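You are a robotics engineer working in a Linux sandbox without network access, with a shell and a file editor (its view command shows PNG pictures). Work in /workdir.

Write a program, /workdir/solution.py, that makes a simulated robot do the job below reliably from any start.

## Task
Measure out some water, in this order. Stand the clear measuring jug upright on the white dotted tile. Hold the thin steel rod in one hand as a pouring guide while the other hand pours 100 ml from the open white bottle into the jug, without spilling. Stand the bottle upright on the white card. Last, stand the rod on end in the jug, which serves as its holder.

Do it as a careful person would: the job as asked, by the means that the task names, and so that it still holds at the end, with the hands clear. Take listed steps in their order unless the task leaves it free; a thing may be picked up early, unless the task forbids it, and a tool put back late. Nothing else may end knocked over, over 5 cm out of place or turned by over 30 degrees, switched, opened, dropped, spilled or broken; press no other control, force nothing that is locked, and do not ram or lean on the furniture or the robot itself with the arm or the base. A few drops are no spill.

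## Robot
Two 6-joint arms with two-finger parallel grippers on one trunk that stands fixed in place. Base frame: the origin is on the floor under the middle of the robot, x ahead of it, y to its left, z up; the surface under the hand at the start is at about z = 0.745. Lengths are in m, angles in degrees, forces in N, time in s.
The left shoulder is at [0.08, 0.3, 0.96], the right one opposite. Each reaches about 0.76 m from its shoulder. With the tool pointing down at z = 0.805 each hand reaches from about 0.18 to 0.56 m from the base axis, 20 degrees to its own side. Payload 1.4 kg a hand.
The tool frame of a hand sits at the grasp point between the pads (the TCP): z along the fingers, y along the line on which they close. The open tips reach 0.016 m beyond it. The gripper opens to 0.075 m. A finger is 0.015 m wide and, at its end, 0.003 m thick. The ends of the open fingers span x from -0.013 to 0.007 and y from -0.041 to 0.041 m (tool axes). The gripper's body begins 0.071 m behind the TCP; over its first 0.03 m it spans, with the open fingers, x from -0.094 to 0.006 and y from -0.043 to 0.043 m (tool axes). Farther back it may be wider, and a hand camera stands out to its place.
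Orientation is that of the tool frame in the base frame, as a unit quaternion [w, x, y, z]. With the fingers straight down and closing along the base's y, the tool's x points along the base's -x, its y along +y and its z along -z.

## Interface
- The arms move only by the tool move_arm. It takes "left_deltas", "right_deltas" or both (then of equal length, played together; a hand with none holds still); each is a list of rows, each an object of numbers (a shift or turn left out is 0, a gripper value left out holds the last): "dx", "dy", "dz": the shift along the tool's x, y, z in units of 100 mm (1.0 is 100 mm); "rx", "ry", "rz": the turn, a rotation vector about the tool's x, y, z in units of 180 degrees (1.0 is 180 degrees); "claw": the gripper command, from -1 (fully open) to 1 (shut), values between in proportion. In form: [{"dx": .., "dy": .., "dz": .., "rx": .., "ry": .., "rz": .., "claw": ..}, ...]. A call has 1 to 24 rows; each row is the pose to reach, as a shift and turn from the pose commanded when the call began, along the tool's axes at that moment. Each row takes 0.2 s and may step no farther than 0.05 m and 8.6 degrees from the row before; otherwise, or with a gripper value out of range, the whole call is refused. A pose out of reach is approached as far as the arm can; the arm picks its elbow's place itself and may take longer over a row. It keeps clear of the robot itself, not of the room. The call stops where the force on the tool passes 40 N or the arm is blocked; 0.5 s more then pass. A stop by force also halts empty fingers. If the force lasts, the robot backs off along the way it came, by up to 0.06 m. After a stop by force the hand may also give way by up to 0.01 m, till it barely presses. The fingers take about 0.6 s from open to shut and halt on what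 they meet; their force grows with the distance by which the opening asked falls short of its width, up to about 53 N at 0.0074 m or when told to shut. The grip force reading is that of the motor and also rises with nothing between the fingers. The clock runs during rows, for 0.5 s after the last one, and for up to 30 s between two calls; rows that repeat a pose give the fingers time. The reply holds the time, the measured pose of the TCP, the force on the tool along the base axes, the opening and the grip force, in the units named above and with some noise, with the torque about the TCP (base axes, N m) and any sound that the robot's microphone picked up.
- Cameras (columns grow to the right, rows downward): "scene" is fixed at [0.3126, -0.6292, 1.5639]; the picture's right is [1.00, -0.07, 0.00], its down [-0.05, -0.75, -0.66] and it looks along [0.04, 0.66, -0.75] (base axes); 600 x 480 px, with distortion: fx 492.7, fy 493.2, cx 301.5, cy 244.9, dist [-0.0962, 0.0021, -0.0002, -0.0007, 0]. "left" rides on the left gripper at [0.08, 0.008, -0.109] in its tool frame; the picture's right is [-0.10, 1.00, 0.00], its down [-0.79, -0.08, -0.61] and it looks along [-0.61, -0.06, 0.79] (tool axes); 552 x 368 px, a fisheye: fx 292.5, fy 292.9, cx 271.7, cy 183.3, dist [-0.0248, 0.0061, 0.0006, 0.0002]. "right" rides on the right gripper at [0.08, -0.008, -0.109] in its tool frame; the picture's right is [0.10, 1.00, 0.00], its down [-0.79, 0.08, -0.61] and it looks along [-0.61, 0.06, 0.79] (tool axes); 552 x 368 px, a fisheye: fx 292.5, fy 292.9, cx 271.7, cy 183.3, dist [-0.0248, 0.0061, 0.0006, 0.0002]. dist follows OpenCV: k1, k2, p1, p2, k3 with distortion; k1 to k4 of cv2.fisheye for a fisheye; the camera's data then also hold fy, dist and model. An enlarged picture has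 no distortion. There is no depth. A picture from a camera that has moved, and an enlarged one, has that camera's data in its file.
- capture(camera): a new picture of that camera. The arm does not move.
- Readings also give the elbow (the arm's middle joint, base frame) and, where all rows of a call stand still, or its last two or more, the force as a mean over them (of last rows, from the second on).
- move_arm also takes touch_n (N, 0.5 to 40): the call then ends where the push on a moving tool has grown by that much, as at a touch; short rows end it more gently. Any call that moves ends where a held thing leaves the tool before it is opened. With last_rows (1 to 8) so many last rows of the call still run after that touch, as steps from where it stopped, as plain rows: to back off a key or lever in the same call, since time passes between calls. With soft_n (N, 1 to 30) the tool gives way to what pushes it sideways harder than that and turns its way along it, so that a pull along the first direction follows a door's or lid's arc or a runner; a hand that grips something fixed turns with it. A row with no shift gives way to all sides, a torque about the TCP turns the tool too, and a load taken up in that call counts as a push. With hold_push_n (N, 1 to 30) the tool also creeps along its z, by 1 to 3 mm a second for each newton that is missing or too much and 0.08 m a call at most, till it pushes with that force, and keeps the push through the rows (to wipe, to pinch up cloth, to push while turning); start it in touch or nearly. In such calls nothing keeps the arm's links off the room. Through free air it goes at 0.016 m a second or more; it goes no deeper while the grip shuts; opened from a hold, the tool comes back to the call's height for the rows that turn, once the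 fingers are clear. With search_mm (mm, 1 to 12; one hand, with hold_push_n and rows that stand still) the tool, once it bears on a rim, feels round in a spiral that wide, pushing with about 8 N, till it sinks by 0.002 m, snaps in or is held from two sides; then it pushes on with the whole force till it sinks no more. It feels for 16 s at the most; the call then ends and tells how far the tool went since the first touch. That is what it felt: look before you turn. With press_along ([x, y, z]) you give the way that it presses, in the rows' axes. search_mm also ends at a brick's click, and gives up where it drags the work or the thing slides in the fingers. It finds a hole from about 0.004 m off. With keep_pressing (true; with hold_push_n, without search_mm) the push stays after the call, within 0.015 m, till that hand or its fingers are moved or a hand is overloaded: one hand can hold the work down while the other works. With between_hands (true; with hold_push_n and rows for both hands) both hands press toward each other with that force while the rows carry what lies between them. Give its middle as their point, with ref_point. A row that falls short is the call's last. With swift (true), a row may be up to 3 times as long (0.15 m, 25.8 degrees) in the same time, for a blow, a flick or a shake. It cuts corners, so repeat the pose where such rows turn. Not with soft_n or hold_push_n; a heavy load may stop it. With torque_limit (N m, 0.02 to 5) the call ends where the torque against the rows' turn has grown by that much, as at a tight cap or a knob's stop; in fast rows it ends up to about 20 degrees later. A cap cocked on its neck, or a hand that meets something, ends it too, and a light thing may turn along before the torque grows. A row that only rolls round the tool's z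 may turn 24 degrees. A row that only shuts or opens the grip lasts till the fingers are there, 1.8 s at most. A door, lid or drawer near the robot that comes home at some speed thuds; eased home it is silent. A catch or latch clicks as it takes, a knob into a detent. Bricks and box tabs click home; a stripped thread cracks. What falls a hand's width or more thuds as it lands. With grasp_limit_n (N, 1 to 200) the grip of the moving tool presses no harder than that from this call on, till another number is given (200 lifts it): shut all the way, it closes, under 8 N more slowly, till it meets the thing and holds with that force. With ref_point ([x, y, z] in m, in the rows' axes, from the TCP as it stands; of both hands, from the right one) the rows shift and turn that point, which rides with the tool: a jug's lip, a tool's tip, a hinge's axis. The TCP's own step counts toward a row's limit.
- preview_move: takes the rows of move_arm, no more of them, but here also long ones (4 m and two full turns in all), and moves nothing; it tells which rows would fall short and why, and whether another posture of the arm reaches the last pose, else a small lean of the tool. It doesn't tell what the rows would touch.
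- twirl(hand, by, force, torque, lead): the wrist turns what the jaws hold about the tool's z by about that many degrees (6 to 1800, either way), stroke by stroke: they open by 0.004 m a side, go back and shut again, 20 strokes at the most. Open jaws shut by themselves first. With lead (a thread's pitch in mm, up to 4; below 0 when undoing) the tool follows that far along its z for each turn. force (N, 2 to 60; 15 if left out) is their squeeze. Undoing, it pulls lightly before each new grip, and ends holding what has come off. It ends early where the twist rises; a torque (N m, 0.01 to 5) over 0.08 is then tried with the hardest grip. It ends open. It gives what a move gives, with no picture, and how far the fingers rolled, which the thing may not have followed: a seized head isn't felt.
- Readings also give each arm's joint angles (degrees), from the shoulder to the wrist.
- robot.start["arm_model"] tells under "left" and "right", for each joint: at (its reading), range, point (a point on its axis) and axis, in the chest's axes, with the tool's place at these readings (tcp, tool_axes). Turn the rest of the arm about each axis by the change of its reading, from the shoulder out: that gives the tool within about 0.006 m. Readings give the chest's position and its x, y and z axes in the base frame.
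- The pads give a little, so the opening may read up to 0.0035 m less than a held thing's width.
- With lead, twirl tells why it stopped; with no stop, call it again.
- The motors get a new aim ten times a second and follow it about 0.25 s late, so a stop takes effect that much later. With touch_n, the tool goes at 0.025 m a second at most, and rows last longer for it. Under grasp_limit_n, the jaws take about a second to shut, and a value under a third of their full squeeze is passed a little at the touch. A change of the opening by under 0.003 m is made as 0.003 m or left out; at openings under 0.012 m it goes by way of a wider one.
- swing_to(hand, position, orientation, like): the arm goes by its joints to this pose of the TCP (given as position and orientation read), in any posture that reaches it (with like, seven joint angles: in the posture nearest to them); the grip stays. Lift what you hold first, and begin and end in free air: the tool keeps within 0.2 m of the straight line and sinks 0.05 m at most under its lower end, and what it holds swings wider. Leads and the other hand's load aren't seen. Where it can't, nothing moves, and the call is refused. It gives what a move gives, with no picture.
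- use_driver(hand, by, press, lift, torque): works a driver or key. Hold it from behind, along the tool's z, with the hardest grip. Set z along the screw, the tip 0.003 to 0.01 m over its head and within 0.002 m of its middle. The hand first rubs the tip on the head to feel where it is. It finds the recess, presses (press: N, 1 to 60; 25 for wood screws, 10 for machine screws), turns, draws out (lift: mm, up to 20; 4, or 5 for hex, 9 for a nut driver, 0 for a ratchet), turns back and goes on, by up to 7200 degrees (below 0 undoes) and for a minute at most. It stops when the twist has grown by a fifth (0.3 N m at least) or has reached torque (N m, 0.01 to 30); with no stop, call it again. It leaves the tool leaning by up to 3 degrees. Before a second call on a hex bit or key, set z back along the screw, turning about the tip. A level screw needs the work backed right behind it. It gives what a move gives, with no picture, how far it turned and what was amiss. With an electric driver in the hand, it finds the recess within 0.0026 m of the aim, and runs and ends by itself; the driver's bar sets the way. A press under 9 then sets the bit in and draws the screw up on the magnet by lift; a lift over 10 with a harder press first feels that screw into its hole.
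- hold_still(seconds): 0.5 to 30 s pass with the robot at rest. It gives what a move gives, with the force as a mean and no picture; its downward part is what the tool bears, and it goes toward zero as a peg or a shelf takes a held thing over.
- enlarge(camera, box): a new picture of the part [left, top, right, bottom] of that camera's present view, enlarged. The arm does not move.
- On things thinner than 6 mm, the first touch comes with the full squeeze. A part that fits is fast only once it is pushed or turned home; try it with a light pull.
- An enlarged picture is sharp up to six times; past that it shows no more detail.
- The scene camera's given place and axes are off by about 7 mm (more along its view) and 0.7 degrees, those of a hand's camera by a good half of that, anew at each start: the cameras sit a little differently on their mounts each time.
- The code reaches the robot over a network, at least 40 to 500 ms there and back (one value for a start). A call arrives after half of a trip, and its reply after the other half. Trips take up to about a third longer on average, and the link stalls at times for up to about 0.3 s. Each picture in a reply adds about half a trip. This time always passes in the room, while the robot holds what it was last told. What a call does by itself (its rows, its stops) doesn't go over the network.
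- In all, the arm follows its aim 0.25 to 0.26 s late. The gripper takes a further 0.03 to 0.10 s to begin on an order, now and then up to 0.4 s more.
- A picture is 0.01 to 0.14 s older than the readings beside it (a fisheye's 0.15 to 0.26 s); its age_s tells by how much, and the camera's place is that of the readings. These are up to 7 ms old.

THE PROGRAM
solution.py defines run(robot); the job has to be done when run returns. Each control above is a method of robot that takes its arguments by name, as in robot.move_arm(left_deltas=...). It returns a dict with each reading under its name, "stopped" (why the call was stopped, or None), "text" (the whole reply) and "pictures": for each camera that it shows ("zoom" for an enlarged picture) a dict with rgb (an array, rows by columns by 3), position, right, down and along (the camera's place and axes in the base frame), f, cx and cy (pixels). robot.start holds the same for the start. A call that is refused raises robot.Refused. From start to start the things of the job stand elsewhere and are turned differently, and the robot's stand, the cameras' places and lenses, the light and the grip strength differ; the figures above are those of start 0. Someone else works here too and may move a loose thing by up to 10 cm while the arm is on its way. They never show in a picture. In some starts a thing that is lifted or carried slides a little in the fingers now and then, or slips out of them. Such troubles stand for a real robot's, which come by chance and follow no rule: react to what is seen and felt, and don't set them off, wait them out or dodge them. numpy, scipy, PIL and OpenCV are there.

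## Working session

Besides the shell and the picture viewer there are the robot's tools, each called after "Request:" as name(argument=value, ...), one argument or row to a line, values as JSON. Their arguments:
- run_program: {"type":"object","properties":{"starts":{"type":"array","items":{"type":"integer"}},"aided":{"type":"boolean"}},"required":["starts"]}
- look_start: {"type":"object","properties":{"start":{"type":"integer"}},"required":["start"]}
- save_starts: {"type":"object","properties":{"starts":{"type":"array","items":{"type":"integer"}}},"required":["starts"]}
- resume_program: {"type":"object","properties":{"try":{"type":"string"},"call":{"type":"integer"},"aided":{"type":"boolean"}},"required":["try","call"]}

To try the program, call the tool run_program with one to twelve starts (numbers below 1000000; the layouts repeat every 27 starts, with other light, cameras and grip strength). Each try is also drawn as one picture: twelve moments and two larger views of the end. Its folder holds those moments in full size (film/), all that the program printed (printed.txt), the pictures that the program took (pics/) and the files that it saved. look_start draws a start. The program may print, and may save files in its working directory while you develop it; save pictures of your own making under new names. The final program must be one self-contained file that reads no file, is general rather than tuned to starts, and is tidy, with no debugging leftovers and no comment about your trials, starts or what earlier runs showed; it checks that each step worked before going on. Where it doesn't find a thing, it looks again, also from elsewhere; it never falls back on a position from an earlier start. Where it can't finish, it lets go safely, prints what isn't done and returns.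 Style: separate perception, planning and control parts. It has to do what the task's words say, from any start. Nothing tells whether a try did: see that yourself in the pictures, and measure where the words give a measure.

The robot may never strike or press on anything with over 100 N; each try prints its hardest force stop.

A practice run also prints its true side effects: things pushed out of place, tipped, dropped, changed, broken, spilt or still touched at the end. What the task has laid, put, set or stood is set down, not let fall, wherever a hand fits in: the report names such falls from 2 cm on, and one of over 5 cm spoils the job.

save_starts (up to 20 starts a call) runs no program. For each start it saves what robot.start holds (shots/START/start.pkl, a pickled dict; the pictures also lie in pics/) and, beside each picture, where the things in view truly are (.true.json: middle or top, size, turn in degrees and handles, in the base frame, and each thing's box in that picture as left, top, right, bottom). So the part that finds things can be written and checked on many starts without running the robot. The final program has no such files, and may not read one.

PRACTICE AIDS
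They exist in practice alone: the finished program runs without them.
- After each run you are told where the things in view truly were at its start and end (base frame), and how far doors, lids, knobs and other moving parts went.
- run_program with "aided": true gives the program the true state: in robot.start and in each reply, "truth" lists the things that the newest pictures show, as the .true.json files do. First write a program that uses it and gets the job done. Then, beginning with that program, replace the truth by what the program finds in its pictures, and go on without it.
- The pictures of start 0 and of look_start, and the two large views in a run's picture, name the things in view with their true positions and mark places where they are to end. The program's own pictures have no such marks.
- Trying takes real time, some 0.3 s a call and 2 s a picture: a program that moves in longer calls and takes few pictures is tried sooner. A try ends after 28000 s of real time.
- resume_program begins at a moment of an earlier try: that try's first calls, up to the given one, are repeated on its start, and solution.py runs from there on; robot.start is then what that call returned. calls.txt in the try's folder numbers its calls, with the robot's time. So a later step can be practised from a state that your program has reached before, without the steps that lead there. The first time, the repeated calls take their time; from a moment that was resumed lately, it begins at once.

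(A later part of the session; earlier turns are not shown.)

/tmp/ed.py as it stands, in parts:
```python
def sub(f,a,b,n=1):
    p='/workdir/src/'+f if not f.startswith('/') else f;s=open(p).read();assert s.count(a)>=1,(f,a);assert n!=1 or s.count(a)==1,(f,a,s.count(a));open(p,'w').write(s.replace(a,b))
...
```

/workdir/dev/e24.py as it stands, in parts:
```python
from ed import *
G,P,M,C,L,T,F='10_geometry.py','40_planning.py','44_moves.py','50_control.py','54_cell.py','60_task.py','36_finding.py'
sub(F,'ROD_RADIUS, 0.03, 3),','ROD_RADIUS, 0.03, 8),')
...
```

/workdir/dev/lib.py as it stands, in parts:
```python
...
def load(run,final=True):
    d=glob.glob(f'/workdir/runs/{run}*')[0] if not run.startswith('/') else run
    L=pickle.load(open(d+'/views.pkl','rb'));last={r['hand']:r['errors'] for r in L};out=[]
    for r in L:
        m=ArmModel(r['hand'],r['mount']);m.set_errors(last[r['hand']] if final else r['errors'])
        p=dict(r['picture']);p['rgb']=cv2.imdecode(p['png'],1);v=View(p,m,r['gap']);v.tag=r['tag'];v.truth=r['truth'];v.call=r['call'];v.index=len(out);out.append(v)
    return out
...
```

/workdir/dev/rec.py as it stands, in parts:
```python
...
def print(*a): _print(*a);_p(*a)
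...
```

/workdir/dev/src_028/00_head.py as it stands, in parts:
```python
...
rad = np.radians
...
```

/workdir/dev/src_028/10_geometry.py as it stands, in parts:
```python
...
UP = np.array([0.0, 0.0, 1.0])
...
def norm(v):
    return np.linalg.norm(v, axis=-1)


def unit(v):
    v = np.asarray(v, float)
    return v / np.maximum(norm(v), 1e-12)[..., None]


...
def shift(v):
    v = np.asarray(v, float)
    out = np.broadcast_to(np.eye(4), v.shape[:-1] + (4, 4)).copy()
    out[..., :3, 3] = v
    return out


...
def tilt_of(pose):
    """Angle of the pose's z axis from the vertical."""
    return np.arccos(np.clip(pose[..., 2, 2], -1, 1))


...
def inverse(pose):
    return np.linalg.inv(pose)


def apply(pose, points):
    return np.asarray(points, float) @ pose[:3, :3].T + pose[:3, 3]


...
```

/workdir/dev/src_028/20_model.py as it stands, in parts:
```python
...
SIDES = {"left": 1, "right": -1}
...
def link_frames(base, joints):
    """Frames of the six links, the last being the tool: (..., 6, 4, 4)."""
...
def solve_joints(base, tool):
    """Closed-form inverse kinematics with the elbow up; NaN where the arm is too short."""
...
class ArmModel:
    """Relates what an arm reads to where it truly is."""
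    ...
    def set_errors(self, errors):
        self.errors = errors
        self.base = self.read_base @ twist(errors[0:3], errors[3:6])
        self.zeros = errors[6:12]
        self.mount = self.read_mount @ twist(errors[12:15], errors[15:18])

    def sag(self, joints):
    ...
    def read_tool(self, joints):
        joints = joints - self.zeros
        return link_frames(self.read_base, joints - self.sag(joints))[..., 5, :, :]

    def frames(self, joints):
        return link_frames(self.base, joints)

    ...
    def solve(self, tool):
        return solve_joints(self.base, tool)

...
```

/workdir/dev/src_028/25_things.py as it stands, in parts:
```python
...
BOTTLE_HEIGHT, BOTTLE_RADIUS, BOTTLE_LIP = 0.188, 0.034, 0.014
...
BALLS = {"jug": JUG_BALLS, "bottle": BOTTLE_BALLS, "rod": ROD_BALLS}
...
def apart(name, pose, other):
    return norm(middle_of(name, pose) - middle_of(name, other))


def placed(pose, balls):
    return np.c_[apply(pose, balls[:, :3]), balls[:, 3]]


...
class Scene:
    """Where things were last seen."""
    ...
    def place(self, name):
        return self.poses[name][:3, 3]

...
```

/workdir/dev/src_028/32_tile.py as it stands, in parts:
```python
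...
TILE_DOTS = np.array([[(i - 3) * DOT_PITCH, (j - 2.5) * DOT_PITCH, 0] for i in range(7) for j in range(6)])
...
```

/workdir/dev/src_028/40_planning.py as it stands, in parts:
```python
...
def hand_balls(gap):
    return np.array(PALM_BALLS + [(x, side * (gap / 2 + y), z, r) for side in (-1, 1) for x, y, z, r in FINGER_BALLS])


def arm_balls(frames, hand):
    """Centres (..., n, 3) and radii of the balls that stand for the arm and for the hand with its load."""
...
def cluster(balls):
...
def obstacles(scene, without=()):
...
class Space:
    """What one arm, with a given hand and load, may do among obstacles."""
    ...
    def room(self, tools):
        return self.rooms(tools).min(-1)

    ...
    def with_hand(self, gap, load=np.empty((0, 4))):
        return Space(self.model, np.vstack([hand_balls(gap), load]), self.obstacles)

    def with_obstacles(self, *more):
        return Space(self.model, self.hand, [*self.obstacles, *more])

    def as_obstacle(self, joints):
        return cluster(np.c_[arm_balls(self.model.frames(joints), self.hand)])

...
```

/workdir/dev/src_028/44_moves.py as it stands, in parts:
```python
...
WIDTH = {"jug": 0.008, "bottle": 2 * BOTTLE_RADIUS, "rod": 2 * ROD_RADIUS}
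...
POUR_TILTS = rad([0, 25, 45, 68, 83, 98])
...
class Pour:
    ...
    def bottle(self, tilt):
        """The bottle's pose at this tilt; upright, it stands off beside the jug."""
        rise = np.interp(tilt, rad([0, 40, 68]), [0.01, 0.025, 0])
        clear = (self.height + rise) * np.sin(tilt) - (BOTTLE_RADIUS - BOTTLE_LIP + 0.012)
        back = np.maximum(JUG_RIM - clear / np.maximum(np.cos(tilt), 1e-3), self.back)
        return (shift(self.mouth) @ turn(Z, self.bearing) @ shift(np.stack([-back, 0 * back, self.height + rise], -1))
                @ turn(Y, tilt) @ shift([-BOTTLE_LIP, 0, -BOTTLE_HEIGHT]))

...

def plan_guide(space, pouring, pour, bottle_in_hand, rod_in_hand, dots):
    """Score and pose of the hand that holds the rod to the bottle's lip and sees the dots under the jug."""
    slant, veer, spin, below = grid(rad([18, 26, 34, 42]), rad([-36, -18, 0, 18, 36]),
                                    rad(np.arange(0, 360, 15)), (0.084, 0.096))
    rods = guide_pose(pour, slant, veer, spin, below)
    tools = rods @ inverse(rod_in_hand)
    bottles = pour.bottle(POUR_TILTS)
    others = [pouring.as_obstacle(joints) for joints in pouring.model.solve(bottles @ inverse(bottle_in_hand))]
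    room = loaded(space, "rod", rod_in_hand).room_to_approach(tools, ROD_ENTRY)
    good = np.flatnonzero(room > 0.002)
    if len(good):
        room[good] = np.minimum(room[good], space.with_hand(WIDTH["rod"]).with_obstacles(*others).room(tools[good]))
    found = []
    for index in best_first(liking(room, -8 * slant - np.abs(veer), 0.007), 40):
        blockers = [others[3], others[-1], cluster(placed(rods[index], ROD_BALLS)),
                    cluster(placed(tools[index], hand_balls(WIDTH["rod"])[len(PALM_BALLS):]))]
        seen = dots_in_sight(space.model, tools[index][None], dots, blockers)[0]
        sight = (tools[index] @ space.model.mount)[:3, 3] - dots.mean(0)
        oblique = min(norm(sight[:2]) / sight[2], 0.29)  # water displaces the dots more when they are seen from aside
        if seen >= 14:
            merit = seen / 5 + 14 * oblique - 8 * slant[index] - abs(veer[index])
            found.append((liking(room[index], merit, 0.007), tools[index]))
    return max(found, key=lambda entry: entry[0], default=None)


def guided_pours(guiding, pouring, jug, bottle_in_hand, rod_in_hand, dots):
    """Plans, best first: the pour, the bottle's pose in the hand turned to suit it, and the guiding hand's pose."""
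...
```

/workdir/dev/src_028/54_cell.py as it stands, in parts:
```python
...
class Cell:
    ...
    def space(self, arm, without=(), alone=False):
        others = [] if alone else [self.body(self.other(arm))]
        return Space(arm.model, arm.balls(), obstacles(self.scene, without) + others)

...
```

```bash
cd /workdir; cat src/38_water.py
```

```text
# ======================================================================================
# Perception: the water
# ======================================================================================

WATER_INDEX = 1.333
BORDER_STEP, PATCH_STEP, PATCH_REACH = 0.00015, 0.0004, 0.004
PATCH = sheet(np.eye(4), PATCH_REACH, PATCH_STEP)
CREEP_SIZES = [0.003] * 3 + [0.00016, 0.00016, 0.0002]  # turns and shifts that the arm's readings may miss


def jug_volume(depth):
    """Millilitres that the jug holds at this depth."""
    return 1e6 * math.pi * depth * (0.0481 + 0.0355 * depth) ** 2


def seen_through_water(points, eye, depth):
    """Where on their own level the points seem to lie when a sheet of water covers them."""
    out, height = points[..., :2] - eye[:2], eye[2] - points[..., 2:]
    slope = norm(out)[..., None] / height
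    for _ in range(3):
        stretch = height / (height - depth + depth / np.sqrt(WATER_INDEX ** 2 + (WATER_INDEX ** 2 - 1) * slope ** 2))
        slope = stretch * norm(out)[..., None] / height
    return np.concatenate([eye[:2] + stretch * out, points[..., 2:]], -1)


def creep_modes(points, eye):
    """How points seem to move on their own level as the camera turns about each axis, and shifts along each."""
    rays = (points - eye)[..., None, :]
    moves = np.concatenate(np.broadcast_arrays(np.cross(np.eye(3), rays), np.eye(3)), -2)
    return np.swapaxes(moves - rays * moves[..., 2:] / rays[..., 2:], -1, -2)


def robust_solution(rows, seen, doubts, guess, leeway):
    """Solve doubtful linear equations, some of them quite wrong, for values near a guess. Also returns the misfits."""
    rest = 0.0
    for _ in range(8):
        weight = 1 / np.hypot(doubts, 0.7 * rest)
        weighted = np.vstack([rows * weight[:, None], np.diag(1 / leeway)])
        values = np.linalg.lstsq(weighted, np.r_[seen * weight, guess / leeway], rcond=None)[0]
        rest = seen - rows @ values
    return values, rest


def tile_border():
    """Points round short pieces of the tile's border, as (piece, across, along, xyz), and which way each faces."""
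    side, place = grid(rad([0, 90, 180, 270]), np.arange(-0.045, 0.046, 0.005))
    across, along = np.meshgrid(np.arange(-12, 13) * BORDER_STEP, np.arange(-16, 17, 2) * BORDER_STEP, indexing="ij")
    outward = heading(side)[:, None, None]
    points = (TILE_HALF + across[..., None]) * outward
    return TILE_MIDDLE + points + (place[:, None, None] + along)[..., None] * np.cross(UP, outward), heading(side)


def border_shifts(now, first):
    """How far outward the pieces of the border have moved between two pictures of them, and how doubtful that is."""
    now, first = now.mean(2), first.mean(2)
    slope = np.gradient((now + first) / 2, BORDER_STEP, axis=1)
    terms = np.stack(np.broadcast_arrays(-slope, first, 1.0, np.arange(first.shape[1])), -1)
    solver = np.linalg.pinv(terms)
    values = solver @ (now - first)[..., None]
    rest = now - first - (terms @ values)[..., 0]
    return values[:, 0, 0], np.hypot(2.5 * np.hypot(rest.std(1), 0.1) * norm(solver[:, 0]), 1e-5)


def patch_shifts(now, first):
    """Two directions for each patch, how far its pattern has moved along them, and how doubtful that is."""
    ramps = (PATCH + UP).reshape(-1, 3)

    def pattern(pictures):
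        """Light and its two slopes, less what a change of shade could bring."""
        layers = np.stack([pictures, *np.gradient(pictures, PATCH_STEP, axis=(2, 1))], -1).reshape(-1, len(ramps), 3)
        return layers - ramps @ (np.linalg.pinv(ramps) @ layers)

    now, first = pattern(now), pattern(first)
    first *= (norm(now[..., 0]) / (norm(first[..., 0]) + 1e-6))[:, None, None]
    slopes, change = (now + first)[..., 1:] / 2, (first - now)[..., :1]
    power, ways = np.linalg.eigh(np.swapaxes(slopes, 1, 2) @ slopes)
    shared = ((now[..., 1:] @ ways) * (first[..., 1:] @ ways)).sum(1)
    clear = shared > 0.6 * power + 1e-6
    shared = np.where(clear, shared, np.inf)
    shifts = (change * (slopes @ ways)).sum(1) / shared
    noise = np.hypot((change - slopes @ ways @ shifts[..., None]).std(1), 0.1)
    doubts = np.where(clear, np.hypot(3 * noise * np.sqrt(np.abs(power)) / shared, 1.5e-5), np.inf)
    return np.swapaxes(ways, 1, 2), shifts, doubts


def from_jug_axis(points, eye, jug, heights):
    """How far from the jug's axis the lines of sight to the points pass at these heights, along the last axis."""
    rays = ((eye - points) / (eye - points)[..., 2:])[..., None, :]
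    passing = points[..., None, :] + rays * (np.asarray(heights) - points[..., 2:])[..., None]
    return norm((passing - jug[:3, 3])[..., :2])


def open_patches(scene, eye):
    """Points in small squares of the bench and the tile that are seen past the jug, in the frame of the dots."""
    places = sheet(scene["tile"], 0.13, 2 * PATCH_REACH).reshape(-1, 3)
    places = scene.ground(places[scene.on_bench(places)])
    heights = np.linspace(0, JUG_HEIGHT, 8)
    beside = (from_jug_axis(places, eye, scene["jug"], TILE_TOP + heights) > jug_radius(heights) + 0.008).all(1)
    fittings = placed(scene["jug"], JUG_FITTINGS)
    beside &= (norm(np.cross(fittings[:, :3] - eye, unit(places - eye)[:, None])) > fittings[:, 3] + 0.005).all(1)
    return apply(inverse(scene.dots()), places[beside])[:, None, None] + PATCH


class WaterGauge:
    """Tells the water's depth from how it displaces the tile's dots.

    The tile's dry corners and the specks on the bench show how the camera creeps meanwhile. Points are given in the
    frame of the dots.
    """

    def __init__(self, views, scene, depth):
        """The views are taken from one place, and show the jug with this depth of water."""
        view = views[0]
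        self.dots, self.bias, self.creep = scene.dots(), np.zeros_like(TILE_DOTS), np.zeros(6)
        self.depth, self.first_depth, self.zero = depth, depth, 0.0
        eye, jug = apply(inverse(self.dots), view.eye), inverse(self.dots) @ scene["jug"]

        def in_view(points):
            return view.usable(self.pixels(view, points, 0.0))

        self.usable = (from_jug_axis(TILE_DOTS, eye, jug, [0, 0.02]).max(-1) < 0.0425) & in_view(TILE_DOTS)
        self.register(view)
        border, outward = tile_border()
        dry = ((from_jug_axis(border, eye, jug, [0, 0.02]).min(-1) > JUG_FOOT + 0.003) & in_view(border)).all((1, 2))
        self.border, self.outward = border[dry], outward[dry]
        patches = open_patches(scene, view.eye)
        self.patches = patches[in_view(patches).all((1, 2))]
        self.first_marks = self.dry_marks(view)
        readings = [reading[0] for reading in map(self.measure, views[1:]) if reading]
        self.zero = np.mean(readings) - depth if readings else 0.0

    def register(self, view):
        """Fit the pose of the dots to this picture and note where each lies, so that the camera's errors drop out."""
        shifts = sheet(np.eye(4), 0.009, 0.0005).reshape(-1, 3)
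        spots = TILE_DOTS[:, None] + np.vstack([np.zeros(3), ring(np.zeros(3), 2 * DOT_RADIUS, 8)])
        light = np.log(sample(grey(view), self.pixels(view, shifts[:, None, None] + spots, self.depth)) + 10)
        dark = np.clip(light[..., 1:].min(-1) - light[..., 0], 0, 0.2).sum(1) / 0.2
        first = self.dots = self.dots @ shift(shifts[(dark - norm(shifts) / 0.004).argmax()])

        def misfits(values, points, pixels):
            self.dots = first @ twist(0.02 * values[:3], 0.005 * values[3:])
            return np.r_[(self.pixels(view, points, self.depth) - pixels).ravel() / 0.15, values]

        for _ in range(4):
            offsets, contrast = self.dot_offsets(view, self.depth)
            good = self.usable & (contrast > 0.1)
            seen = TILE_DOTS[good], self.pixels(view, (TILE_DOTS + offsets)[good], self.depth)
            misfits(least_squares(misfits, np.zeros(6), loss="soft_l1", args=seen).x, *seen)
        for _ in range(3):
            offsets, contrast = self.dot_offsets(view, self.depth)
            self.bias = self.bias + offsets
        self.usable &= (contrast > 0.1) & (norm(offsets) < 0.0001) & (norm(self.bias) < 0.001)

    def apparent(self, view, points, depth):
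        """Where in the frame of the dots its points seem to lie."""
        eye = apply(inverse(self.dots), view.eye)
        return seen_through_water(points + creep_modes(points, eye) @ self.creep, eye, depth)

    def pixels(self, view, points, depth):
        return view.project(apply(self.dots, self.apparent(view, points, depth)))

    def dot_offsets(self, view, depth):
        return dot_offsets(grey(view), lambda points: self.pixels(view, points + self.bias[:, None], depth))

    def dry_marks(self, view):
        light = blur(grey(view), 0.9)
        return [sample(light, self.pixels(view, points, 0.0)) for points in (self.border, self.patches)]

    def creep_equations(self, view, eye):
        """What the dry marks tell of the creep that is not yet accounted for: rows, shifts and doubts."""
        border, patches = zip(self.dry_marks(view), self.first_marks)
        ways, *of_patches = patch_shifts(*patches)
        rows = [self.outward[:, None] @ creep_modes(self.border.mean((1, 2)), eye),
                ways @ creep_modes(self.patches.mean((1, 2)), eye)[:, :2]]
        shifts, doubts = (np.append(*both) for both in zip(border_shifts(*border), of_patches))
        return np.vstack([part.reshape(-1, 6) for part in rows]), shifts, doubts

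    def measure(self, view):
        """The depth, and how far the dots stray from it, which tells of ripples; None if they do not show."""
        depth, eye = self.depth, apply(inverse(self.dots), view.eye)
        for _ in range(6):
            offsets, contrast = self.dot_offsets(view, depth)
            good = self.usable & (contrast > 0.1)
            if good.sum() < 8:
                return None
            rising = self.apparent(view, TILE_DOTS, depth + 0.001) - self.apparent(view, TILE_DOTS, depth)
            dot_rows = np.dstack([rising / 0.001, creep_modes(TILE_DOTS, eye)])[good, :2].reshape(-1, 7)
            rows, shifts, doubts = self.creep_equations(view, eye)
            values, rest = robust_solution(np.vstack([dot_rows, np.c_[0 * shifts, rows]]),
                                           np.r_[offsets[good, :2].ravel(), shifts],
                                           np.r_[np.full(len(dot_rows), 2e-5), doubts],
                                           np.r_[0, -self.creep], np.r_[1, CREEP_SIZES])
            depth, self.creep = float(np.clip(depth + values[0], -0.003, 0.05)), self.creep + values[1:]
        self.depth = depth
        return depth - self.zero, np.median(norm(rest[:len(dot_rows)].reshape(-1, 2)))

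    def level(self, readings, patient):
        """The depth that these readings agree on; None if it is worth waiting for the water to calm down."""
        depths, strays = np.array(readings[-3 if patient else -6:]).T
        calm = strays < 0.00004
        unchanged = calm.all() and abs(depths[-1] - self.first_depth) < 0.001
        steady = calm.sum() == 3 and np.ptp(depths) < 0.0005
        return float(np.median(depths)) if unchanged or steady or not patient else None
```

```bash
cd /workdir; cat dev/plan3.py; cat dev/lib.py; cat src/20_model.py; grep -n "stop\]" runs/028_start162/log.txt | head -3; ls runs | tail -30
```

```text
from lib import *
from common import truth
import time
def scene_of(s):
    T=truth(s);sc=Scene(T['bottle cap']['centre'][0]-.34);sc.poses={n:true_pose(T,n) for n in ('jug','tile','bottle','card','rod','cap')};return sc
_v=load('007')
M={h:[x.model for x in _v if x.model.name==h][0] for h in SIDES}
for m in M.values(): m.set_errors(np.zeros(18))
def park(h): return tool_pose([.27,.33*SIDES[h],1.0],-rad(20)*SIDES[h],rad(78))
def sp(h,sc,without=(),other=True):
    o='left' if h=='right' else 'right'
    return Space(M[h],hand_balls(.075),obstacles(sc,without)+[Space(M[o],hand_balls(.075),[]).as_obstacle(M[o].solve(park(o)))]*other)
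if __name__=='__main__':
  for s in range(27):
    sc=scene_of(s);t=time.time()
    J={h:plan_jug_grasp(sp(h,sc,['jug']),sc['jug'],sc.place('tile')) for h in SIDES};out=[f"{h[0]}{J[h][0] if J[h] else 0:.1f}" for h in SIDES]
    h=max(J,key=lambda h:J[h][0] if J[h] else 0);g=J[h][1];_,tool,way=plan_set_down(sp(h,sc,['jug']),'jug',inverse(g),raised(sc['jug'],CARRY)@g,sc.place('tile'))
    sc.poses['jug']=tool@inverse(g);out+=[f"yaw{np.degrees(yaw_of(sc['jug'])):4.0f} n{len(way)} {time.time()-t:.1f}s"];t=time.time()
    S=sp('left',sc,['rod']);R=plan_rod_raising(S,sc['rod'])
    if R is None:
        Q=plan_rod_shift(S,sc);out+=['shift',None if Q is None else f"{norm(difference(Q[0],Q[1])[1]):.2f} {np.degrees(norm(difference(Q[0],Q[1])[0])):.0f}"]
    out+=[f'{time.time()-t:.1f}s'];t=time.time()
    del sc.poses['rod']
    b=inverse(tool_pose([0,0,.08],0,rad(25)));S=sp('right',sc,['bottle'],False);P=pours(S,sc['jug'],b);out+=[len(P),f'{time.time()-t:.1f}s'];t=time.time()
    rod=shift([0,0,PAD_DEPTH+ROD_PINCH])@turn(Y,math.pi);dots=apply(sc['tile']@shift(-TILE_MIDDLE),TILE_DOTS);dots=dots[norm(dots-sc.place('jug'))<.04]
    F=[]
    for score,pour,bh in P[::2]:
        G=plan_guide(sp('left',sc,['bottle'],False),loaded(S,'bottle',bh),pour,bh,rod,dots)
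        if G: F.append((score+G[0],score,pour,G))
    if F:
        _,score,pour,G=max(F,key=lambda f:f[0]);out+=[f'{len(F)} pour {score:.2f} b{np.degrees(pour.bearing):.0f} back{norm((pour.lip-sc.place("jug"))[:2]):.3f} seen {G[2]}/{len(dots)} slant {np.degrees(G[3]):.0f} veer {np.degrees(G[4]):.0f} room {G[5]:.3f}']
    Q=plan_rod_rest(sp('left',sc),sc['jug'],rod);out+=['rest',None if Q is None else f'{np.degrees(Q[1]):.0f} {Q[2]:.3f} {Q[3]:.3f}']
    print(s,*out,f'{time.time()-t:.1f}s',flush=True)
import glob,pickle,sys,os
for _f in sorted(glob.glob('/workdir/src/[0-6]*.py')): exec(compile(open(_f).read(),_f,'exec'))
from common import tile as montage
np.set_printoptions(precision=4,suppress=True,linewidth=170)
def load(run,final=True):
    d=glob.glob(f'/workdir/runs/{run}*')[0] if not run.startswith('/') else run
    L=pickle.load(open(d+'/views.pkl','rb'));last={r['hand']:r['errors'] for r in L};out=[]
    for r in L:
        m=ArmModel(r['hand'],r['mount']);m.set_errors(last[r['hand']] if final else r['errors'])
        p=dict(r['picture']);p['rgb']=cv2.imdecode(p['png'],1);v=View(p,m,r['gap']);v.tag=r['tag'];v.truth=r['truth'];v.call=r['call'];v.index=len(out);out.append(v)
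    return out
def bgr(v,mask=False):
    im=v.rgb[:,:,::-1].copy()
    if mask:
        cv2.drawContours(im,cv2.findContours(v.free,1,1)[0],-1,(255,0,255),1)
    cv2.putText(im,str(v.index),(4,14),0,.5,(0,255,255));return im
def dots(im,v,pts,col=(0,0,255),s=1):
    for u in v.project(np.reshape(pts,(-1,3))):
        if np.isfinite(u).all() and np.abs(u).max()<5000: cv2.circle(im,tuple(((u+.5)*s*16-8).astype(int)),8,col,-1,cv2.LINE_AA,4)
    return im

def true_pose(T,name):
    n=dict(jug='measuring jug',tile='calibration tile',bottle='water bottle',card='index card',rod='extension bar',cap='bottle cap')[name];t=T[n]
    z=dict(tile=TILE_TOP,card=CARD_TOP,rod=BENCH+.008,cap=BENCH).get(name,t['foot_top_z'][0])
    P=shift([*t['centre'][:2],z])@turn(Z,rad(t['yaw']))
    return P@shift([-.0143,0,0]) if name=='jug' else P
def loadcal(run):
    """views recalibrated with the present code, gauge shifted onto the truth"""
    d=glob.glob(f'/workdir/runs/{run}*')[0] if not run.startswith('/') else run
    V=load(d,False);M={}
    for v in V: v.model=M.setdefault(v.model.name,v.model)
    T={}
    for v in V[::-1]: T.update(v.truth or {})
    f=d+'/recal.pkl'
    if not os.path.exists(f):
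        for m in M.values(): m.set_errors(np.zeros(18))
        S=[];c=true_pose(T,'tile')[:3,3]
        for v in V:
            if v.tag=='cal' and v.fisheye is None:
                v.locate();P=find_dots(v,c)
                if P is not None: S.append((v,P))
        P,mis=calibrate(list(M.values()),S)
        if mis.max()>2.5:
            S.pop(mis.argmax());P,mis=calibrate(list(M.values()),S)
        off=min([apply(P,s*TILE_MIDDLE)-c for s in (1,-1)],key=lambda o:-1) if math.cos(yaw_of(P)-yaw_of(true_pose(T,'tile')))>0 else apply(P,-TILE_MIDDLE)-c
        print('gauge',off.round(4),mis.max().round(1))
        for m in M.values(): m.errors[3:6]-=off
        pickle.dump({h:m.errors for h,m in M.items()},open(f,'wb'))
    for h,e in pickle.load(open(f,'rb')).items(): M[h].set_errors(e)
    for v in V: v.locate()
    return V,T
def heat(a,lo=None,hi=None):
    lo=np.nanmin(a) if lo is None else lo;hi=np.nanmax(a) if hi is None else hi
    return cv2.applyColorMap(np.clip(np.nan_to_num((a-lo)/(hi-lo))*255,0,255).astype(np.uint8),cv2.COLORMAP_INFERNO)
def true_pose(T,name):
    n=dict(jug='measuring jug',tile='calibration tile',bottle='water bottle',card='index card',rod='extension bar',cap='bottle cap')[name];t=T[n]
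    if name=='rod': return lying_rod(t['centre'],rad(t['yaw']))
    z=dict(tile=TILE_TOP,card=CARD_TOP,cap=BENCH).get(name,t['foot_top_z'][0])
    P=shift([*t['centre'][:2],z])@turn(Z,rad(t['yaw']))
    return P@shift([-.0143,0,0]) if name=='jug' else P
def err(a,b):
    s,w=difference(a,b);return f'{(w*1e3).round(1)} {np.degrees(norm(s)):.1f}deg'
# ======================================================================================
# Arm model
# ======================================================================================

SIDES = {"left": 1, "right": -1}
FULL_GAP = 0.075
# Joints: base yaw, shoulder, elbow, wrist pitch, wrist yaw, roll.
JOINT_PLACES = np.array([[0, 0, 0], [0.02, 0, 0], [0, 0, 0.264], [0.245, 0, 0.06], [0.074, 0, 0], [0, 0, 0]])
JOINT_AXES = (Z, Y, Y, Y, Z, X)
JOINT_ZEROS = np.array([0, 0, math.pi / 2, 0, 0, 0])
# The limits keep away from the stretched elbow and from the wrist's singular posture.
JOINT_LOW = rad([-140, -84, 34, -85, -77, -116])
JOINT_HIGH = rad([140, 114, 171, 85, 77, 116])
FLANGE_TO_TOOL = turn(Y, math.pi / 2) @ shift([0.044, 0, 0.1663])
LINK_MASSES = ((1, (0, 0, 0.13), 1.4), (2, (0.12, 0, 0.055), 1.0), (3, (0.06, 0, 0.05), 0.45),
               (4, (0, 0, 0), 0.4), (5, (-0.044, 0, -0.1), 0.7))
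JOINT_FLEX = rad([0, 0.036, 0, 0.39, 0, 0])  # per N m
JOINT_PLAY = rad([0, 0.21, 0.2, 0.12, 0.17, 0])
# Expected size of the errors: base turn and shift, joint zeros, camera turn and shift.
ERROR_SIZES = np.r_[rad([0.3, 1, 0.6]), 0.014, 0.004, 0.004, rad([0.1, 0.6, 0.8, 3, 2, 3]),
                    rad([0.3, 0.3, 0.3]), 0.003, 0.003, 0.005]


def tool_pose(position, azimuth, pitch, roll=0.0):
    """Tool that points towards the azimuth, pitched down; at roll 0 its camera is on the lower side."""
    return shift(position) @ turn(Z, azimuth) @ turn(Y, pitch) @ turn(X, roll) @ turn(Y, math.pi / 2)


def link_frames(base, joints):
    """Frames of the six links, the last being the tool: (..., 6, 4, 4)."""
    joints = np.asarray(joints) - JOINT_ZEROS
    frames, frame = [], base
    for i in range(6):
        frame = frame @ shift(JOINT_PLACES[i]) @ turn(JOINT_AXES[i], joints[..., i])
        frames.append(frame)
    frames[-1] = frames[-1] @ FLANGE_TO_TOOL
    return np.stack(frames, -3)


def solve_joints(base, tool):
    """Closed-form inverse kinematics with the elbow up; NaN where the arm is too short."""
    flange = inverse(base) @ tool @ inverse(FLANGE_TO_TOOL)
    yaw = np.arctan2(flange[..., 1, 3], flange[..., 0, 3])
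    flange = turn(Z, -yaw) @ flange
    pitch = np.arctan2(-flange[..., 2, 0], flange[..., 0, 0])
    wrist_yaw = np.arcsin(np.clip(flange[..., 1, 0], -1, 1))
    rest = turn(Z, -wrist_yaw) @ turn(Y, -pitch) @ flange
    roll = np.arctan2(rest[..., 2, 1], rest[..., 1, 1])
    out = flange[..., 0, 3] - JOINT_PLACES[1, 0] - JOINT_PLACES[4, 0] * np.cos(pitch)
    high = flange[..., 2, 3] + JOINT_PLACES[4, 0] * np.sin(pitch)
    upper, fore = norm(JOINT_PLACES[2]), norm(JOINT_PLACES[3])
    cosine = (out ** 2 + high ** 2 - upper ** 2 - fore ** 2) / (2 * upper * fore)
    bend = np.arccos(np.where(np.abs(cosine) <= 1, cosine, np.nan))
    shoulder = np.arctan2(out, high) - np.arctan2(fore * np.sin(bend), upper + fore * np.cos(bend))
    elbow = bend + math.atan2(JOINT_PLACES[3, 2], JOINT_PLACES[3, 0])
    return np.stack([yaw, shoulder, elbow, wrap(pitch - shoulder - elbow + math.pi / 2), wrist_yaw, roll], -1)


class ArmModel:
    """Relates what an arm reads to where it truly is."""

    def __init__(self, name, camera_mount):
        self.name = name
        self.read_base = shift([0.06, 0.3 * SIDES[name], 0.96])
        self.read_mount = camera_mount
        self.set_errors(np.zeros(len(ERROR_SIZES)))

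    def set_errors(self, errors):
        self.errors = errors
        self.base = self.read_base @ twist(errors[0:3], errors[3:6])
        self.zeros = errors[6:12]
        self.mount = self.read_mount @ twist(errors[12:15], errors[15:18])

    def sag(self, joints):
        frames = link_frames(self.read_base, joints)
        torque = np.zeros(np.shape(joints))
        for link, centre, mass in LINK_MASSES:
            place = frames[..., link, :3, :3] @ np.array(centre, float) + frames[..., link, :3, 3]
            for i in range(1, min(link, 4) + 1):
                moment = np.cross(place - frames[..., i, :3, 3], -9.81 * mass * UP)
                torque[..., i] += (moment * frames[..., i, :3, JOINT_AXES[i]]).sum(-1)
        return JOINT_FLEX * torque + JOINT_PLAY * np.tanh(torque / 0.08)

    def true_joints(self, read_tool):
        joints = solve_joints(self.read_base, read_tool)
        return joints + self.zeros + self.sag(joints)

    def read_tool(self, joints):
        joints = joints - self.zeros
        return link_frames(self.read_base, joints - self.sag(joints))[..., 5, :, :]

    def frames(self, joints):
        return link_frames(self.base, joints)

    def tool(self, joints):
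        return self.frames(joints)[..., 5, :, :]

    def solve(self, tool):
        return solve_joints(self.base, tool)

    def slack(self, joints):
        """Angle left to the nearest joint limit; negative if out of reach."""
        joints = joints - self.zeros
        return np.nan_to_num(np.minimum(joints - JOINT_LOW, JOINT_HIGH - joints).min(-1), nan=-1.0)


def calibrate(models, sightings):
    """Fit the arms' errors to sightings of the tile's dots, each a view and the pose found in it.

    Returns the pose of the dots, up to a half turn, and each sighting's misfit.
    """
    first = sightings[0][1]
    joints, in_camera = [], []
    for view, pose in sightings:
        read = solve_joints(view.model.read_base, view.read_tool)
        joints.append(read + view.model.sag(read))
        in_camera.append(inverse(view.pose) @ pose @ turn(Z, 0.0 if pose[:3, 0] @ first[:3, 0] > 0 else math.pi))
    joints, in_camera = np.array(joints), np.array(in_camera)

    def dots_pose(values):
        return shift([values[-3], values[-2], TILE_TOP]) @ turn(Z, values[-1])

    def misfits(values):
        rows = np.zeros((len(sightings), 6))
        for model, errors in zip(models, values[:-3].reshape(len(models), -1)):
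            model.set_errors(errors * ERROR_SIZES)
            own = np.array([view.model is model for view, _ in sightings])
            cameras = model.tool(joints[own] + model.zeros) @ model.mount
            spin, way = difference(cameras @ in_camera[own], dots_pose(values))
            rows[own] = np.c_[spin / rad(0.13), way / 0.0007]
        return rows

    guess = np.r_[np.zeros(len(ERROR_SIZES) * len(models)), first[:2, 3], yaw_of(first)]
    values = least_squares(lambda v: np.r_[misfits(v).ravel(), v[:-3]], guess, x_scale="jac").x
    return dots_pose(values), np.sqrt((misfits(values) ** 2).mean(1))


70:[370 t685 v139]   [stop] move_arm: right hand out of reach, approached as far as the arm can: row 4 (row 4: the arm would meet the other arm; short by 0.003 m and 2.0 degrees) [([-40.0, -2.0, 110.0, 37.0, -20.0, -67.0], 'rod'), ([48.0, -3.0, 127.0, 26.0, -38.0, -61.0], 'bottle')] 0.002
87:[460 t844 v175]   [stop] move_arm: right hand out of reach, approached as far as the arm can: row 3 (row 3: the arm would meet the other arm; short by 0.003 m and 2.0 degrees) [([-41.0, 1.0, 109.0, 38.0, -18.0, -82.0], 'rod'), ([44.0, -1.0, 124.0, 33.0, -35.0, -65.0], 'bottle')] 0.004
102:[503 t921 v187]   [stop] move_arm: right hand out of reach, approached as far as the arm can: row 3 (row 3: the arm would meet the other arm; short by 0.003 m and 2.0 degrees) [([-41.0, 1.0, 109.0, 38.0, -18.0, -82.0], 'rod'), ([44.0, -1.0, 124.0, 33.0, -34.0, -64.0], 'bottle')] 0.004
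025_start119
025_start123
025_start131
025_start132
025_start133
025_start134
026_start123
026_start131
026_start132
026_start134
026_start140
026_start150
026_start151
026_start156
027_start138
027_start142
027_start145
027_start146
027_start147
027_start149
027_start154
027_start161
028_start162
028_start164
028_start165
028_start168
028_start171
028_start175
028_start179
028_start180
```

```bash
cd /workdir/dev; export OMP_NUM_THREADS=1 OPENBLAS_NUM_THREADS=1; cat > q70.py <<'E'
from lib import *
def clear(Ms,J,gaps,read):
    B=[]
    for h in SIDES:
        m=Ms[h];j=J[h]
        if read:
            j=solve_joints(m.read_base,m.read_tool(j));fr=link_frames(m.read_base,j)
        else: fr=m.frames(j)
        B.append(arm_balls(fr,hand_balls(gaps[h])))
    D=norm(B[0][0][:,None]-B[1][0][None])-B[0][1][:,None]-B[1][1][None]
    i=np.unravel_index(D.argmin(),D.shape);return D.min(),i
for d in sorted(glob.glob('/workdir/runs/02[5678]_*')):
    if not os.path.exists(d+'/views.pkl'): continue
    L=pickle.load(open(d+'/views.pkl','rb'));Ms={}
    for r in L:
        m=ArmModel(r['hand'],r['mount']);m.set_errors(r['errors']);Ms[r['hand']]=m
    R=[r for r in L if r['held'] and r['held']['left'][0]=='rod' and r['held']['right'][0]=='bottle']
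    if not R: continue
    r=max(R,key=lambda r:tilt_of(r['held']['right'][2]@r['held']['right'][1]))
    H=r['held'];bp=H['right'][2]@H['right'][1];t=tilt_of(bp);out=[]
    lip=apply(bp,[0,0,BOTTLE_HEIGHT]);ax=unit(np.cross(UP,bp[:3,2]))
    for tt in (t,t+rad(5),rad(98)):
        Rm=np.eye(4);Rm[:3,:3]=Rotation.from_rotvec(ax*(tt-t)).as_matrix();lp=lip+BOTTLE_LIP*unit(np.cross(ax,bp[:3,2]))
        T=shift(lp)@Rm@shift(-lp)@H['right'][2]
        J={'left':Ms['left'].solve(H['left'][2]),'right':Ms['right'].solve(T)}
        g={'left':.011,'right':.066}
        a,i=clear(Ms,J,g,0);b,k=clear(Ms,J,g,1);out+=[f'{np.degrees(tt):.0f}: {a*1e3:.0f}/{b*1e3:.0f} {tuple(map(int,k))}']
    print(d[-12:],*out,sep='  ')
E
python q70.py
```

```text
025_start108  87: 24/15 (31, 10)  92: 20/4 (31, 10)  98: 14/-8 (31, 10)
025_start109  91: 21/14 (38, 23)  96: 16/9 (38, 23)  98: 14/7 (38, 23)
025_start111  87: 17/15 (35, 24)  92: 13/12 (35, 24)  98: 7/4 (19, 10)
025_start112  87: 10/10 (35, 14)  92: 12/12 (35, 14)  98: 15/14 (35, 14)
025_start114  90: 23/34 (14, 9)  95: 18/26 (14, 9)  98: 15/20 (14, 9)
025_start116  92: 12/4 (29, 34)  97: 9/-1 (29, 34)  98: 8/-2 (29, 34)
025_start119  89: 18/7 (26, 23)  94: 13/3 (26, 23)  98: 10/1 (26, 23)
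025_start123  87: 21/13 (26, 23)  92: 17/8 (26, 23)  98: 7/3 (26, 23)
025_start131  90: 12/4 (17, 10)  95: 9/2 (17, 10)  98: 6/1 (17, 10)
025_start132  91: 17/12 (29, 34)  96: 13/7 (29, 34)  98: 11/3 (14, 10)
025_start133  89: 23/22 (28, 23)  94: 18/18 (14, 10)  98: 12/11 (14, 10)
026_start123  87: 22/14 (26, 23)  92: 19/10 (26, 23)  98: 10/5 (26, 23)
026_start131  91: 10/14 (35, 23)  96: 7/10 (35, 23)  98: 5/5 (19, 10)
026_start132  87: 9/6 (28, 23)  92: 5/4 (28, 23)  98: 0/-3 (14, 10)
026_start134  88: 19/12 (28, 34)  93: 15/3 (14, 10)  98: 9/-7 (14, 10)
026_start140  87: 18/9 (37, 23)  92: 13/4 (37, 23)  98: 7/-2 (37, 23)
026_start150  90: 15/10 (35, 23)  95: 10/6 (35, 23)  98: 7/3 (35, 23)
026_start151  88: 15/18 (40, 14)  93: 13/17 (40, 14)  98: 12/17 (38, 14)
026_start156  88: 10/8 (14, 9)  93: 5/3 (14, 9)  98: -1/-1 (14, 9)
027_start138  92: 11/9 (35, 24)  97: 8/2 (19, 10)  98: 7/1 (19, 10)
027_start142  91: 18/2 (35, 23)  96: 14/-3 (35, 23)  98: 12/-4 (35, 23)
027_start145  91: 22/25 (35, 24)  96: 17/21 (36, 23)  98: 16/19 (36, 23)
027_start146  92: 15/5 (26, 23)  97: 11/2 (26, 23)  98: 10/2 (26, 23)
027_start147  88: 4/10 (39, 14)  93: 6/12 (39, 14)  98: 8/14 (39, 14)
027_start149  87: 17/28 (26, 23)  92: 14/24 (26, 23)  98: 10/19 (26, 23)
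027_start154  91: 9/4 (26, 23)  96: 5/-0 (26, 23)  98: 2/-1 (26, 23)
027_start161  88: 24/19 (35, 24)  93: 20/16 (37, 23)  98: 17/12 (37, 23)
028_start162  83: 26/6 (29, 10)  88: 19/-4 (31, 10)  98: 5/-25 (31, 10)
028_start164  88: 22/26 (26, 23)  93: 18/23 (27, 23)  98: 13/18 (27, 34)
028_start165  88: 17/4 (26, 23)  93: 13/-0 (26, 23)  98: 9/-4 (27, 23)
028_start168  92: 18/21 (14, 9)  97: 13/14 (14, 9)  98: 11/12 (14, 9)
028_start171  89: 18/10 (35, 24)  94: 14/7 (35, 24)  98: 10/4 (35, 24)
028_start175  87: 20/19 (26, 23)  92: 16/15 (26, 23)  98: 9/9 (26, 23)
028_start179  87: 26/22 (26, 24)  92: 21/19 (26, 24)  98: 16/15 (26, 24)
028_start180  88: 23/26 (26, 23)  93: 17/22 (26, 23)  98: 9/18 (14, 9)
```

```bash
cd /workdir/dev; export OMP_NUM_THREADS=1 OPENBLAS_NUM_THREADS=1; cat ed.py; cat > e71.py <<'E'
from ed import *
sub('20_model','''    def read_tool(self, joints):
        joints = joints - self.zeros
        return link_frames(self.read_base, joints - self.sag(joints))[..., 5, :, :]
''','''    def read_frames(self, joints):
        joints = joints - self.zeros
        return link_frames(self.read_base, joints - self.sag(joints))

    def read_tool(self, joints):
        return self.read_frames(joints)[..., 5, :, :]
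''')
sub('44_moves','''def plan_guide(space''','''def room_as_read(guiding, guides, pouring, postures):
    """Room between the arms where their readings put them, which is what the robot goes by in keeping them apart."""
    other = [np.c_[arm_balls(frames, hand_balls(WIDTH["bottle"]))] for frames in pouring.read_frames(postures)]
    centres, radii = arm_balls(guiding.read_frames(guiding.solve(guides)), hand_balls(WIDTH["rod"]))
    return (cluster(np.vstack(other))(centres) - radii).min(-1)


def plan_guide(space''')
sub('44_moves','''    bottles = pour.bottle(POUR_TILTS)
    others = [pouring.as_obstacle(joints) for joints in pouring.model.solve(bottles @ inverse(bottle_in_hand))]
''','''    postures = pouring.model.solve(pour.bottle(POUR_TILTS) @ inverse(bottle_in_hand))
    others = [pouring.as_obstacle(joints) for joints in postures]
''')
sub('44_moves','''        room[good] = np.minimum(room[good], space.with_hand(WIDTH["rod"]).with_obstacles(*others).room(tools[good]))
''','''        room[good] = np.min([room[good], space.with_hand(WIDTH["rod"]).with_obstacles(*others).room(tools[good]),
                             room_as_read(space.model, tools[good], pouring.model, postures)], 0)
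''')
E
python e71.py; git -C /workdir status 2>/dev/null | head -2; grep -n "room_as_read" ../src/*.py
```

```text
def sub(f,a,b,n=1):
    p='/workdir/src/'+f if not f.startswith('/') else f;s=open(p).read();assert s.count(a)>=1,(f,a);assert n!=1 or s.count(a)==1,(f,a,s.count(a));open(p,'w').write(s.replace(a,b))
def between(f,a,b,new):
    p='/workdir/src/'+f if not f.startswith('/') else f;s=open(p).read();i=s.index(a);j=s.index(b,i);open(p,'w').write(s[:i]+new+s[j:])Traceback (most recent call last):
  File "/workdir/dev/e71.py", line 2, in <module>
    sub('20_model','''    def read_tool(self, joints):
    ~~~^^^^^^^^^^^^^^^^^^^^^^^^^^^^^^^^^^^^^^^^^^^^^^^
            joints = joints - self.zeros
            ^^^^^^^^^^^^^^^^^^^^^^^^^^^^
    ...<6 lines>...
            return self.read_frames(joints)[..., 5, :, :]
            ^^^^^^^^^^^^^^^^^^^^^^^^^^^^^^^^^^^^^^^^^^^^^
    ''')
    ^^^^
  File "/workdir/dev/ed.py", line 2, in sub
    p='/workdir/src/'+f if not f.startswith('/') else f;s=open(p).read();assert s.count(a)>=1,(f,a);assert n!=1 or s.count(a)==1,(f,a,s.count(a));open(p,'w').write(s.replace(a,b))
                                                          ~~~~^^^
FileNotFoundError: [Errno 2] No such file or directory: '/workdir/src/20_model'
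```

```bash
cd /workdir/dev; export OMP_NUM_THREADS=1 OPENBLAS_NUM_THREADS=1; sed -i "s/sub('20_model'/sub('20_model.py'/; s/sub('44_moves'/sub('44_moves.py'/" e71.py; python e71.py; cat > q71.py <<'E'
# number of pour plans with calibrated errors of real runs, with and without the read check
from lib import *
import time,copy
ras=room_as_read
def job(d):
    global room_as_read
    L=pickle.load(open(d+'/views.pkl','rb'));Ms={}
    for r in L:
        m=ArmModel(r['hand'],r['mount']);m.set_errors(r['errors']);Ms[r['hand']]=m
    R=[r for r in L if r['held'] and r['held']['left'][0]=='rod' and r['held']['right'][0]=='bottle']
    if not R: return
    r=R[1];H=r['held'];sc=Scene(r['edge'],dict(r['scene']));out=[]
    g=Space(Ms['left'],np.vstack([hand_balls(.011),placed(H['left'][1],BALLS['rod'])]),obstacles(sc,['bottle']));p=Space(Ms['right'],hand_balls(.066),obstacles(sc,['bottle']))
    dots=apply(sc.dots(),TILE_DOTS);dots=dots[norm(dots-sc.place('jug'))<.04]
    for f in (lambda a,b,c,d:np.ones(len(b)),ras):
        room_as_read=f;t=time.time()
        P=guided_pours(g,p,sc['jug'],H['right'][1],H['left'][1],dots)
        if P:
            pour,b2,G=P[0];e=(G@Ms['left'].mount)[:3,3]-sc.place('jug');po=Ms['right'].solve(pour.bottle(POUR_TILTS)@inverse(b2))
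            out+=[f"n{len(P)} b{np.degrees(pour.bearing):.0f} of {len({p[0].bearing for p in P})} sl{np.degrees(tilt_of(G@H['left'][1])):.0f} inc{np.degrees(math.atan2(norm(e[:2]),e[2])):.0f} read{ras(Ms['left'],G[None],Ms['right'],po)[0]*1e3:.0f} {time.time()-t:.1f}s"]
        else: out+=['NONE']
    print(d[-12:],*out,sep=' | ',flush=True)
for d in sorted(glob.glob('/workdir/runs/02[5678]_*')):
    if os.path.exists(d+'/views.pkl'): job(d)
E
python q71.py
```

```text
025_start108 | n5 b130 of 1 sl34 inc19 read8 7.5s | n5 b130 of 1 sl34 inc19 read8 7.0s
025_start109 | n8 b150 of 3 sl42 inc23 read7 2.6s | n8 b150 of 3 sl42 inc23 read7 2.6s
025_start111 | n8 b140 of 4 sl42 inc21 read8 4.9s | n8 b140 of 4 sl42 inc21 read8 5.2s
025_start112 | n8 b170 of 4 sl18 inc17 read7 2.2s | n8 b170 of 4 sl18 inc17 read7 2.3s
025_start114 | n8 b130 of 4 sl34 inc20 read19 1.5s | n8 b130 of 4 sl34 inc20 read19 1.6s
025_start116 | n8 b120 of 4 sl42 inc21 read9 1.7s | n8 b120 of 4 sl42 inc21 read9 1.7s
025_start119 | n8 b140 of 5 sl42 inc21 read8 2.9s | n8 b140 of 5 sl42 inc21 read8 2.9s
025_start123 | n8 b140 of 3 sl42 inc17 read8 6.8s | n8 b140 of 3 sl42 inc17 read8 6.9s
025_start131 | n4 b110 of 2 sl34 inc23 read9 4.1s | n4 b110 of 2 sl34 inc23 read9 4.2s
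025_start132 | n8 b130 of 4 sl42 inc22 read13 5.5s | n8 b130 of 4 sl42 inc22 read13 4.9s
025_start133 | n8 b130 of 3 sl42 inc22 read10 7.7s | n8 b130 of 3 sl42 inc22 read10 7.4s
026_start123 | n8 b140 of 3 sl42 inc21 read7 6.2s | n8 b140 of 3 sl42 inc21 read7 6.2s
026_start131 | n8 b150 of 4 sl34 inc14 read7 3.9s | n8 b150 of 4 sl34 inc14 read7 3.7s
026_start132 | n8 b150 of 4 sl42 inc22 read8 6.2s | n8 b150 of 4 sl42 inc22 read8 6.5s
026_start134 | n8 b130 of 3 sl42 inc22 read9 3.0s | n8 b130 of 3 sl42 inc22 read9 3.1s
026_start140 | n8 b150 of 4 sl42 inc17 read9 4.6s | n8 b150 of 4 sl42 inc17 read9 4.3s
026_start150 | n8 b130 of 4 sl42 inc21 read12 5.7s | n8 b130 of 4 sl42 inc21 read12 5.4s
026_start151 | n8 b120 of 4 sl18 inc18 read17 2.1s | n8 b120 of 4 sl18 inc18 read17 2.1s
026_start156 | n5 b120 of 2 sl42 inc24 read6 2.2s | n5 b120 of 2 sl42 inc24 read6 2.2s
027_start138 | n8 b150 of 4 sl42 inc20 read9 4.2s | n8 b150 of 4 sl42 inc20 read9 4.0s
027_start142 | n8 b130 of 3 sl42 inc22 read8 6.0s | n8 b130 of 3 sl42 inc22 read8 5.8s
027_start145 | n8 b140 of 4 sl42 inc22 read16 2.8s | n8 b140 of 4 sl42 inc22 read16 2.7s
027_start146 | n8 b130 of 4 sl42 inc21 read9 3.6s | n8 b130 of 4 sl42 inc21 read9 3.7s
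027_start147 | n8 b170 of 3 sl26 inc13 read16 3.6s | n8 b170 of 3 sl26 inc13 read16 3.5s
027_start149 | n8 b150 of 4 sl34 inc19 read17 3.8s | n8 b150 of 4 sl34 inc19 read17 3.5s
027_start154 | n8 b140 of 3 sl42 inc21 read11 5.1s | n8 b140 of 3 sl42 inc21 read11 5.3s
027_start161 | n8 b130 of 3 sl42 inc20 read9 4.0s | n8 b130 of 3 sl42 inc20 read9 4.1s
028_start162 | n8 b150 of 2 sl34 inc17 read12 6.6s | n8 b150 of 2 sl34 inc17 read12 6.6s
028_start164 | n8 b140 of 5 sl34 inc19 read15 2.9s | n8 b140 of 5 sl34 inc19 read15 2.9s
028_start165 | n8 b150 of 5 sl42 inc21 read9 2.9s | n8 b150 of 5 sl42 inc21 read9 3.1s
028_start168 | n8 b140 of 3 sl34 inc17 read10 3.0s | n8 b140 of 3 sl34 inc17 read10 3.2s
028_start171 | n8 b150 of 5 sl42 inc17 read9 3.7s | n8 b150 of 5 sl42 inc17 read9 3.8s
028_start175 | n8 b140 of 3 sl34 inc15 read9 2.6s | n8 b140 of 3 sl34 inc15 read9 2.6s
028_start179 | n8 b120 of 3 sl42 inc24 read10 3.1s | n8 b120 of 3 sl42 inc24 read10 3.1s
028_start180 | n8 b120 of 3 sl42 inc22 read16 6.6s | n8 b120 of 3 sl42 inc22 read16 6.6s
```

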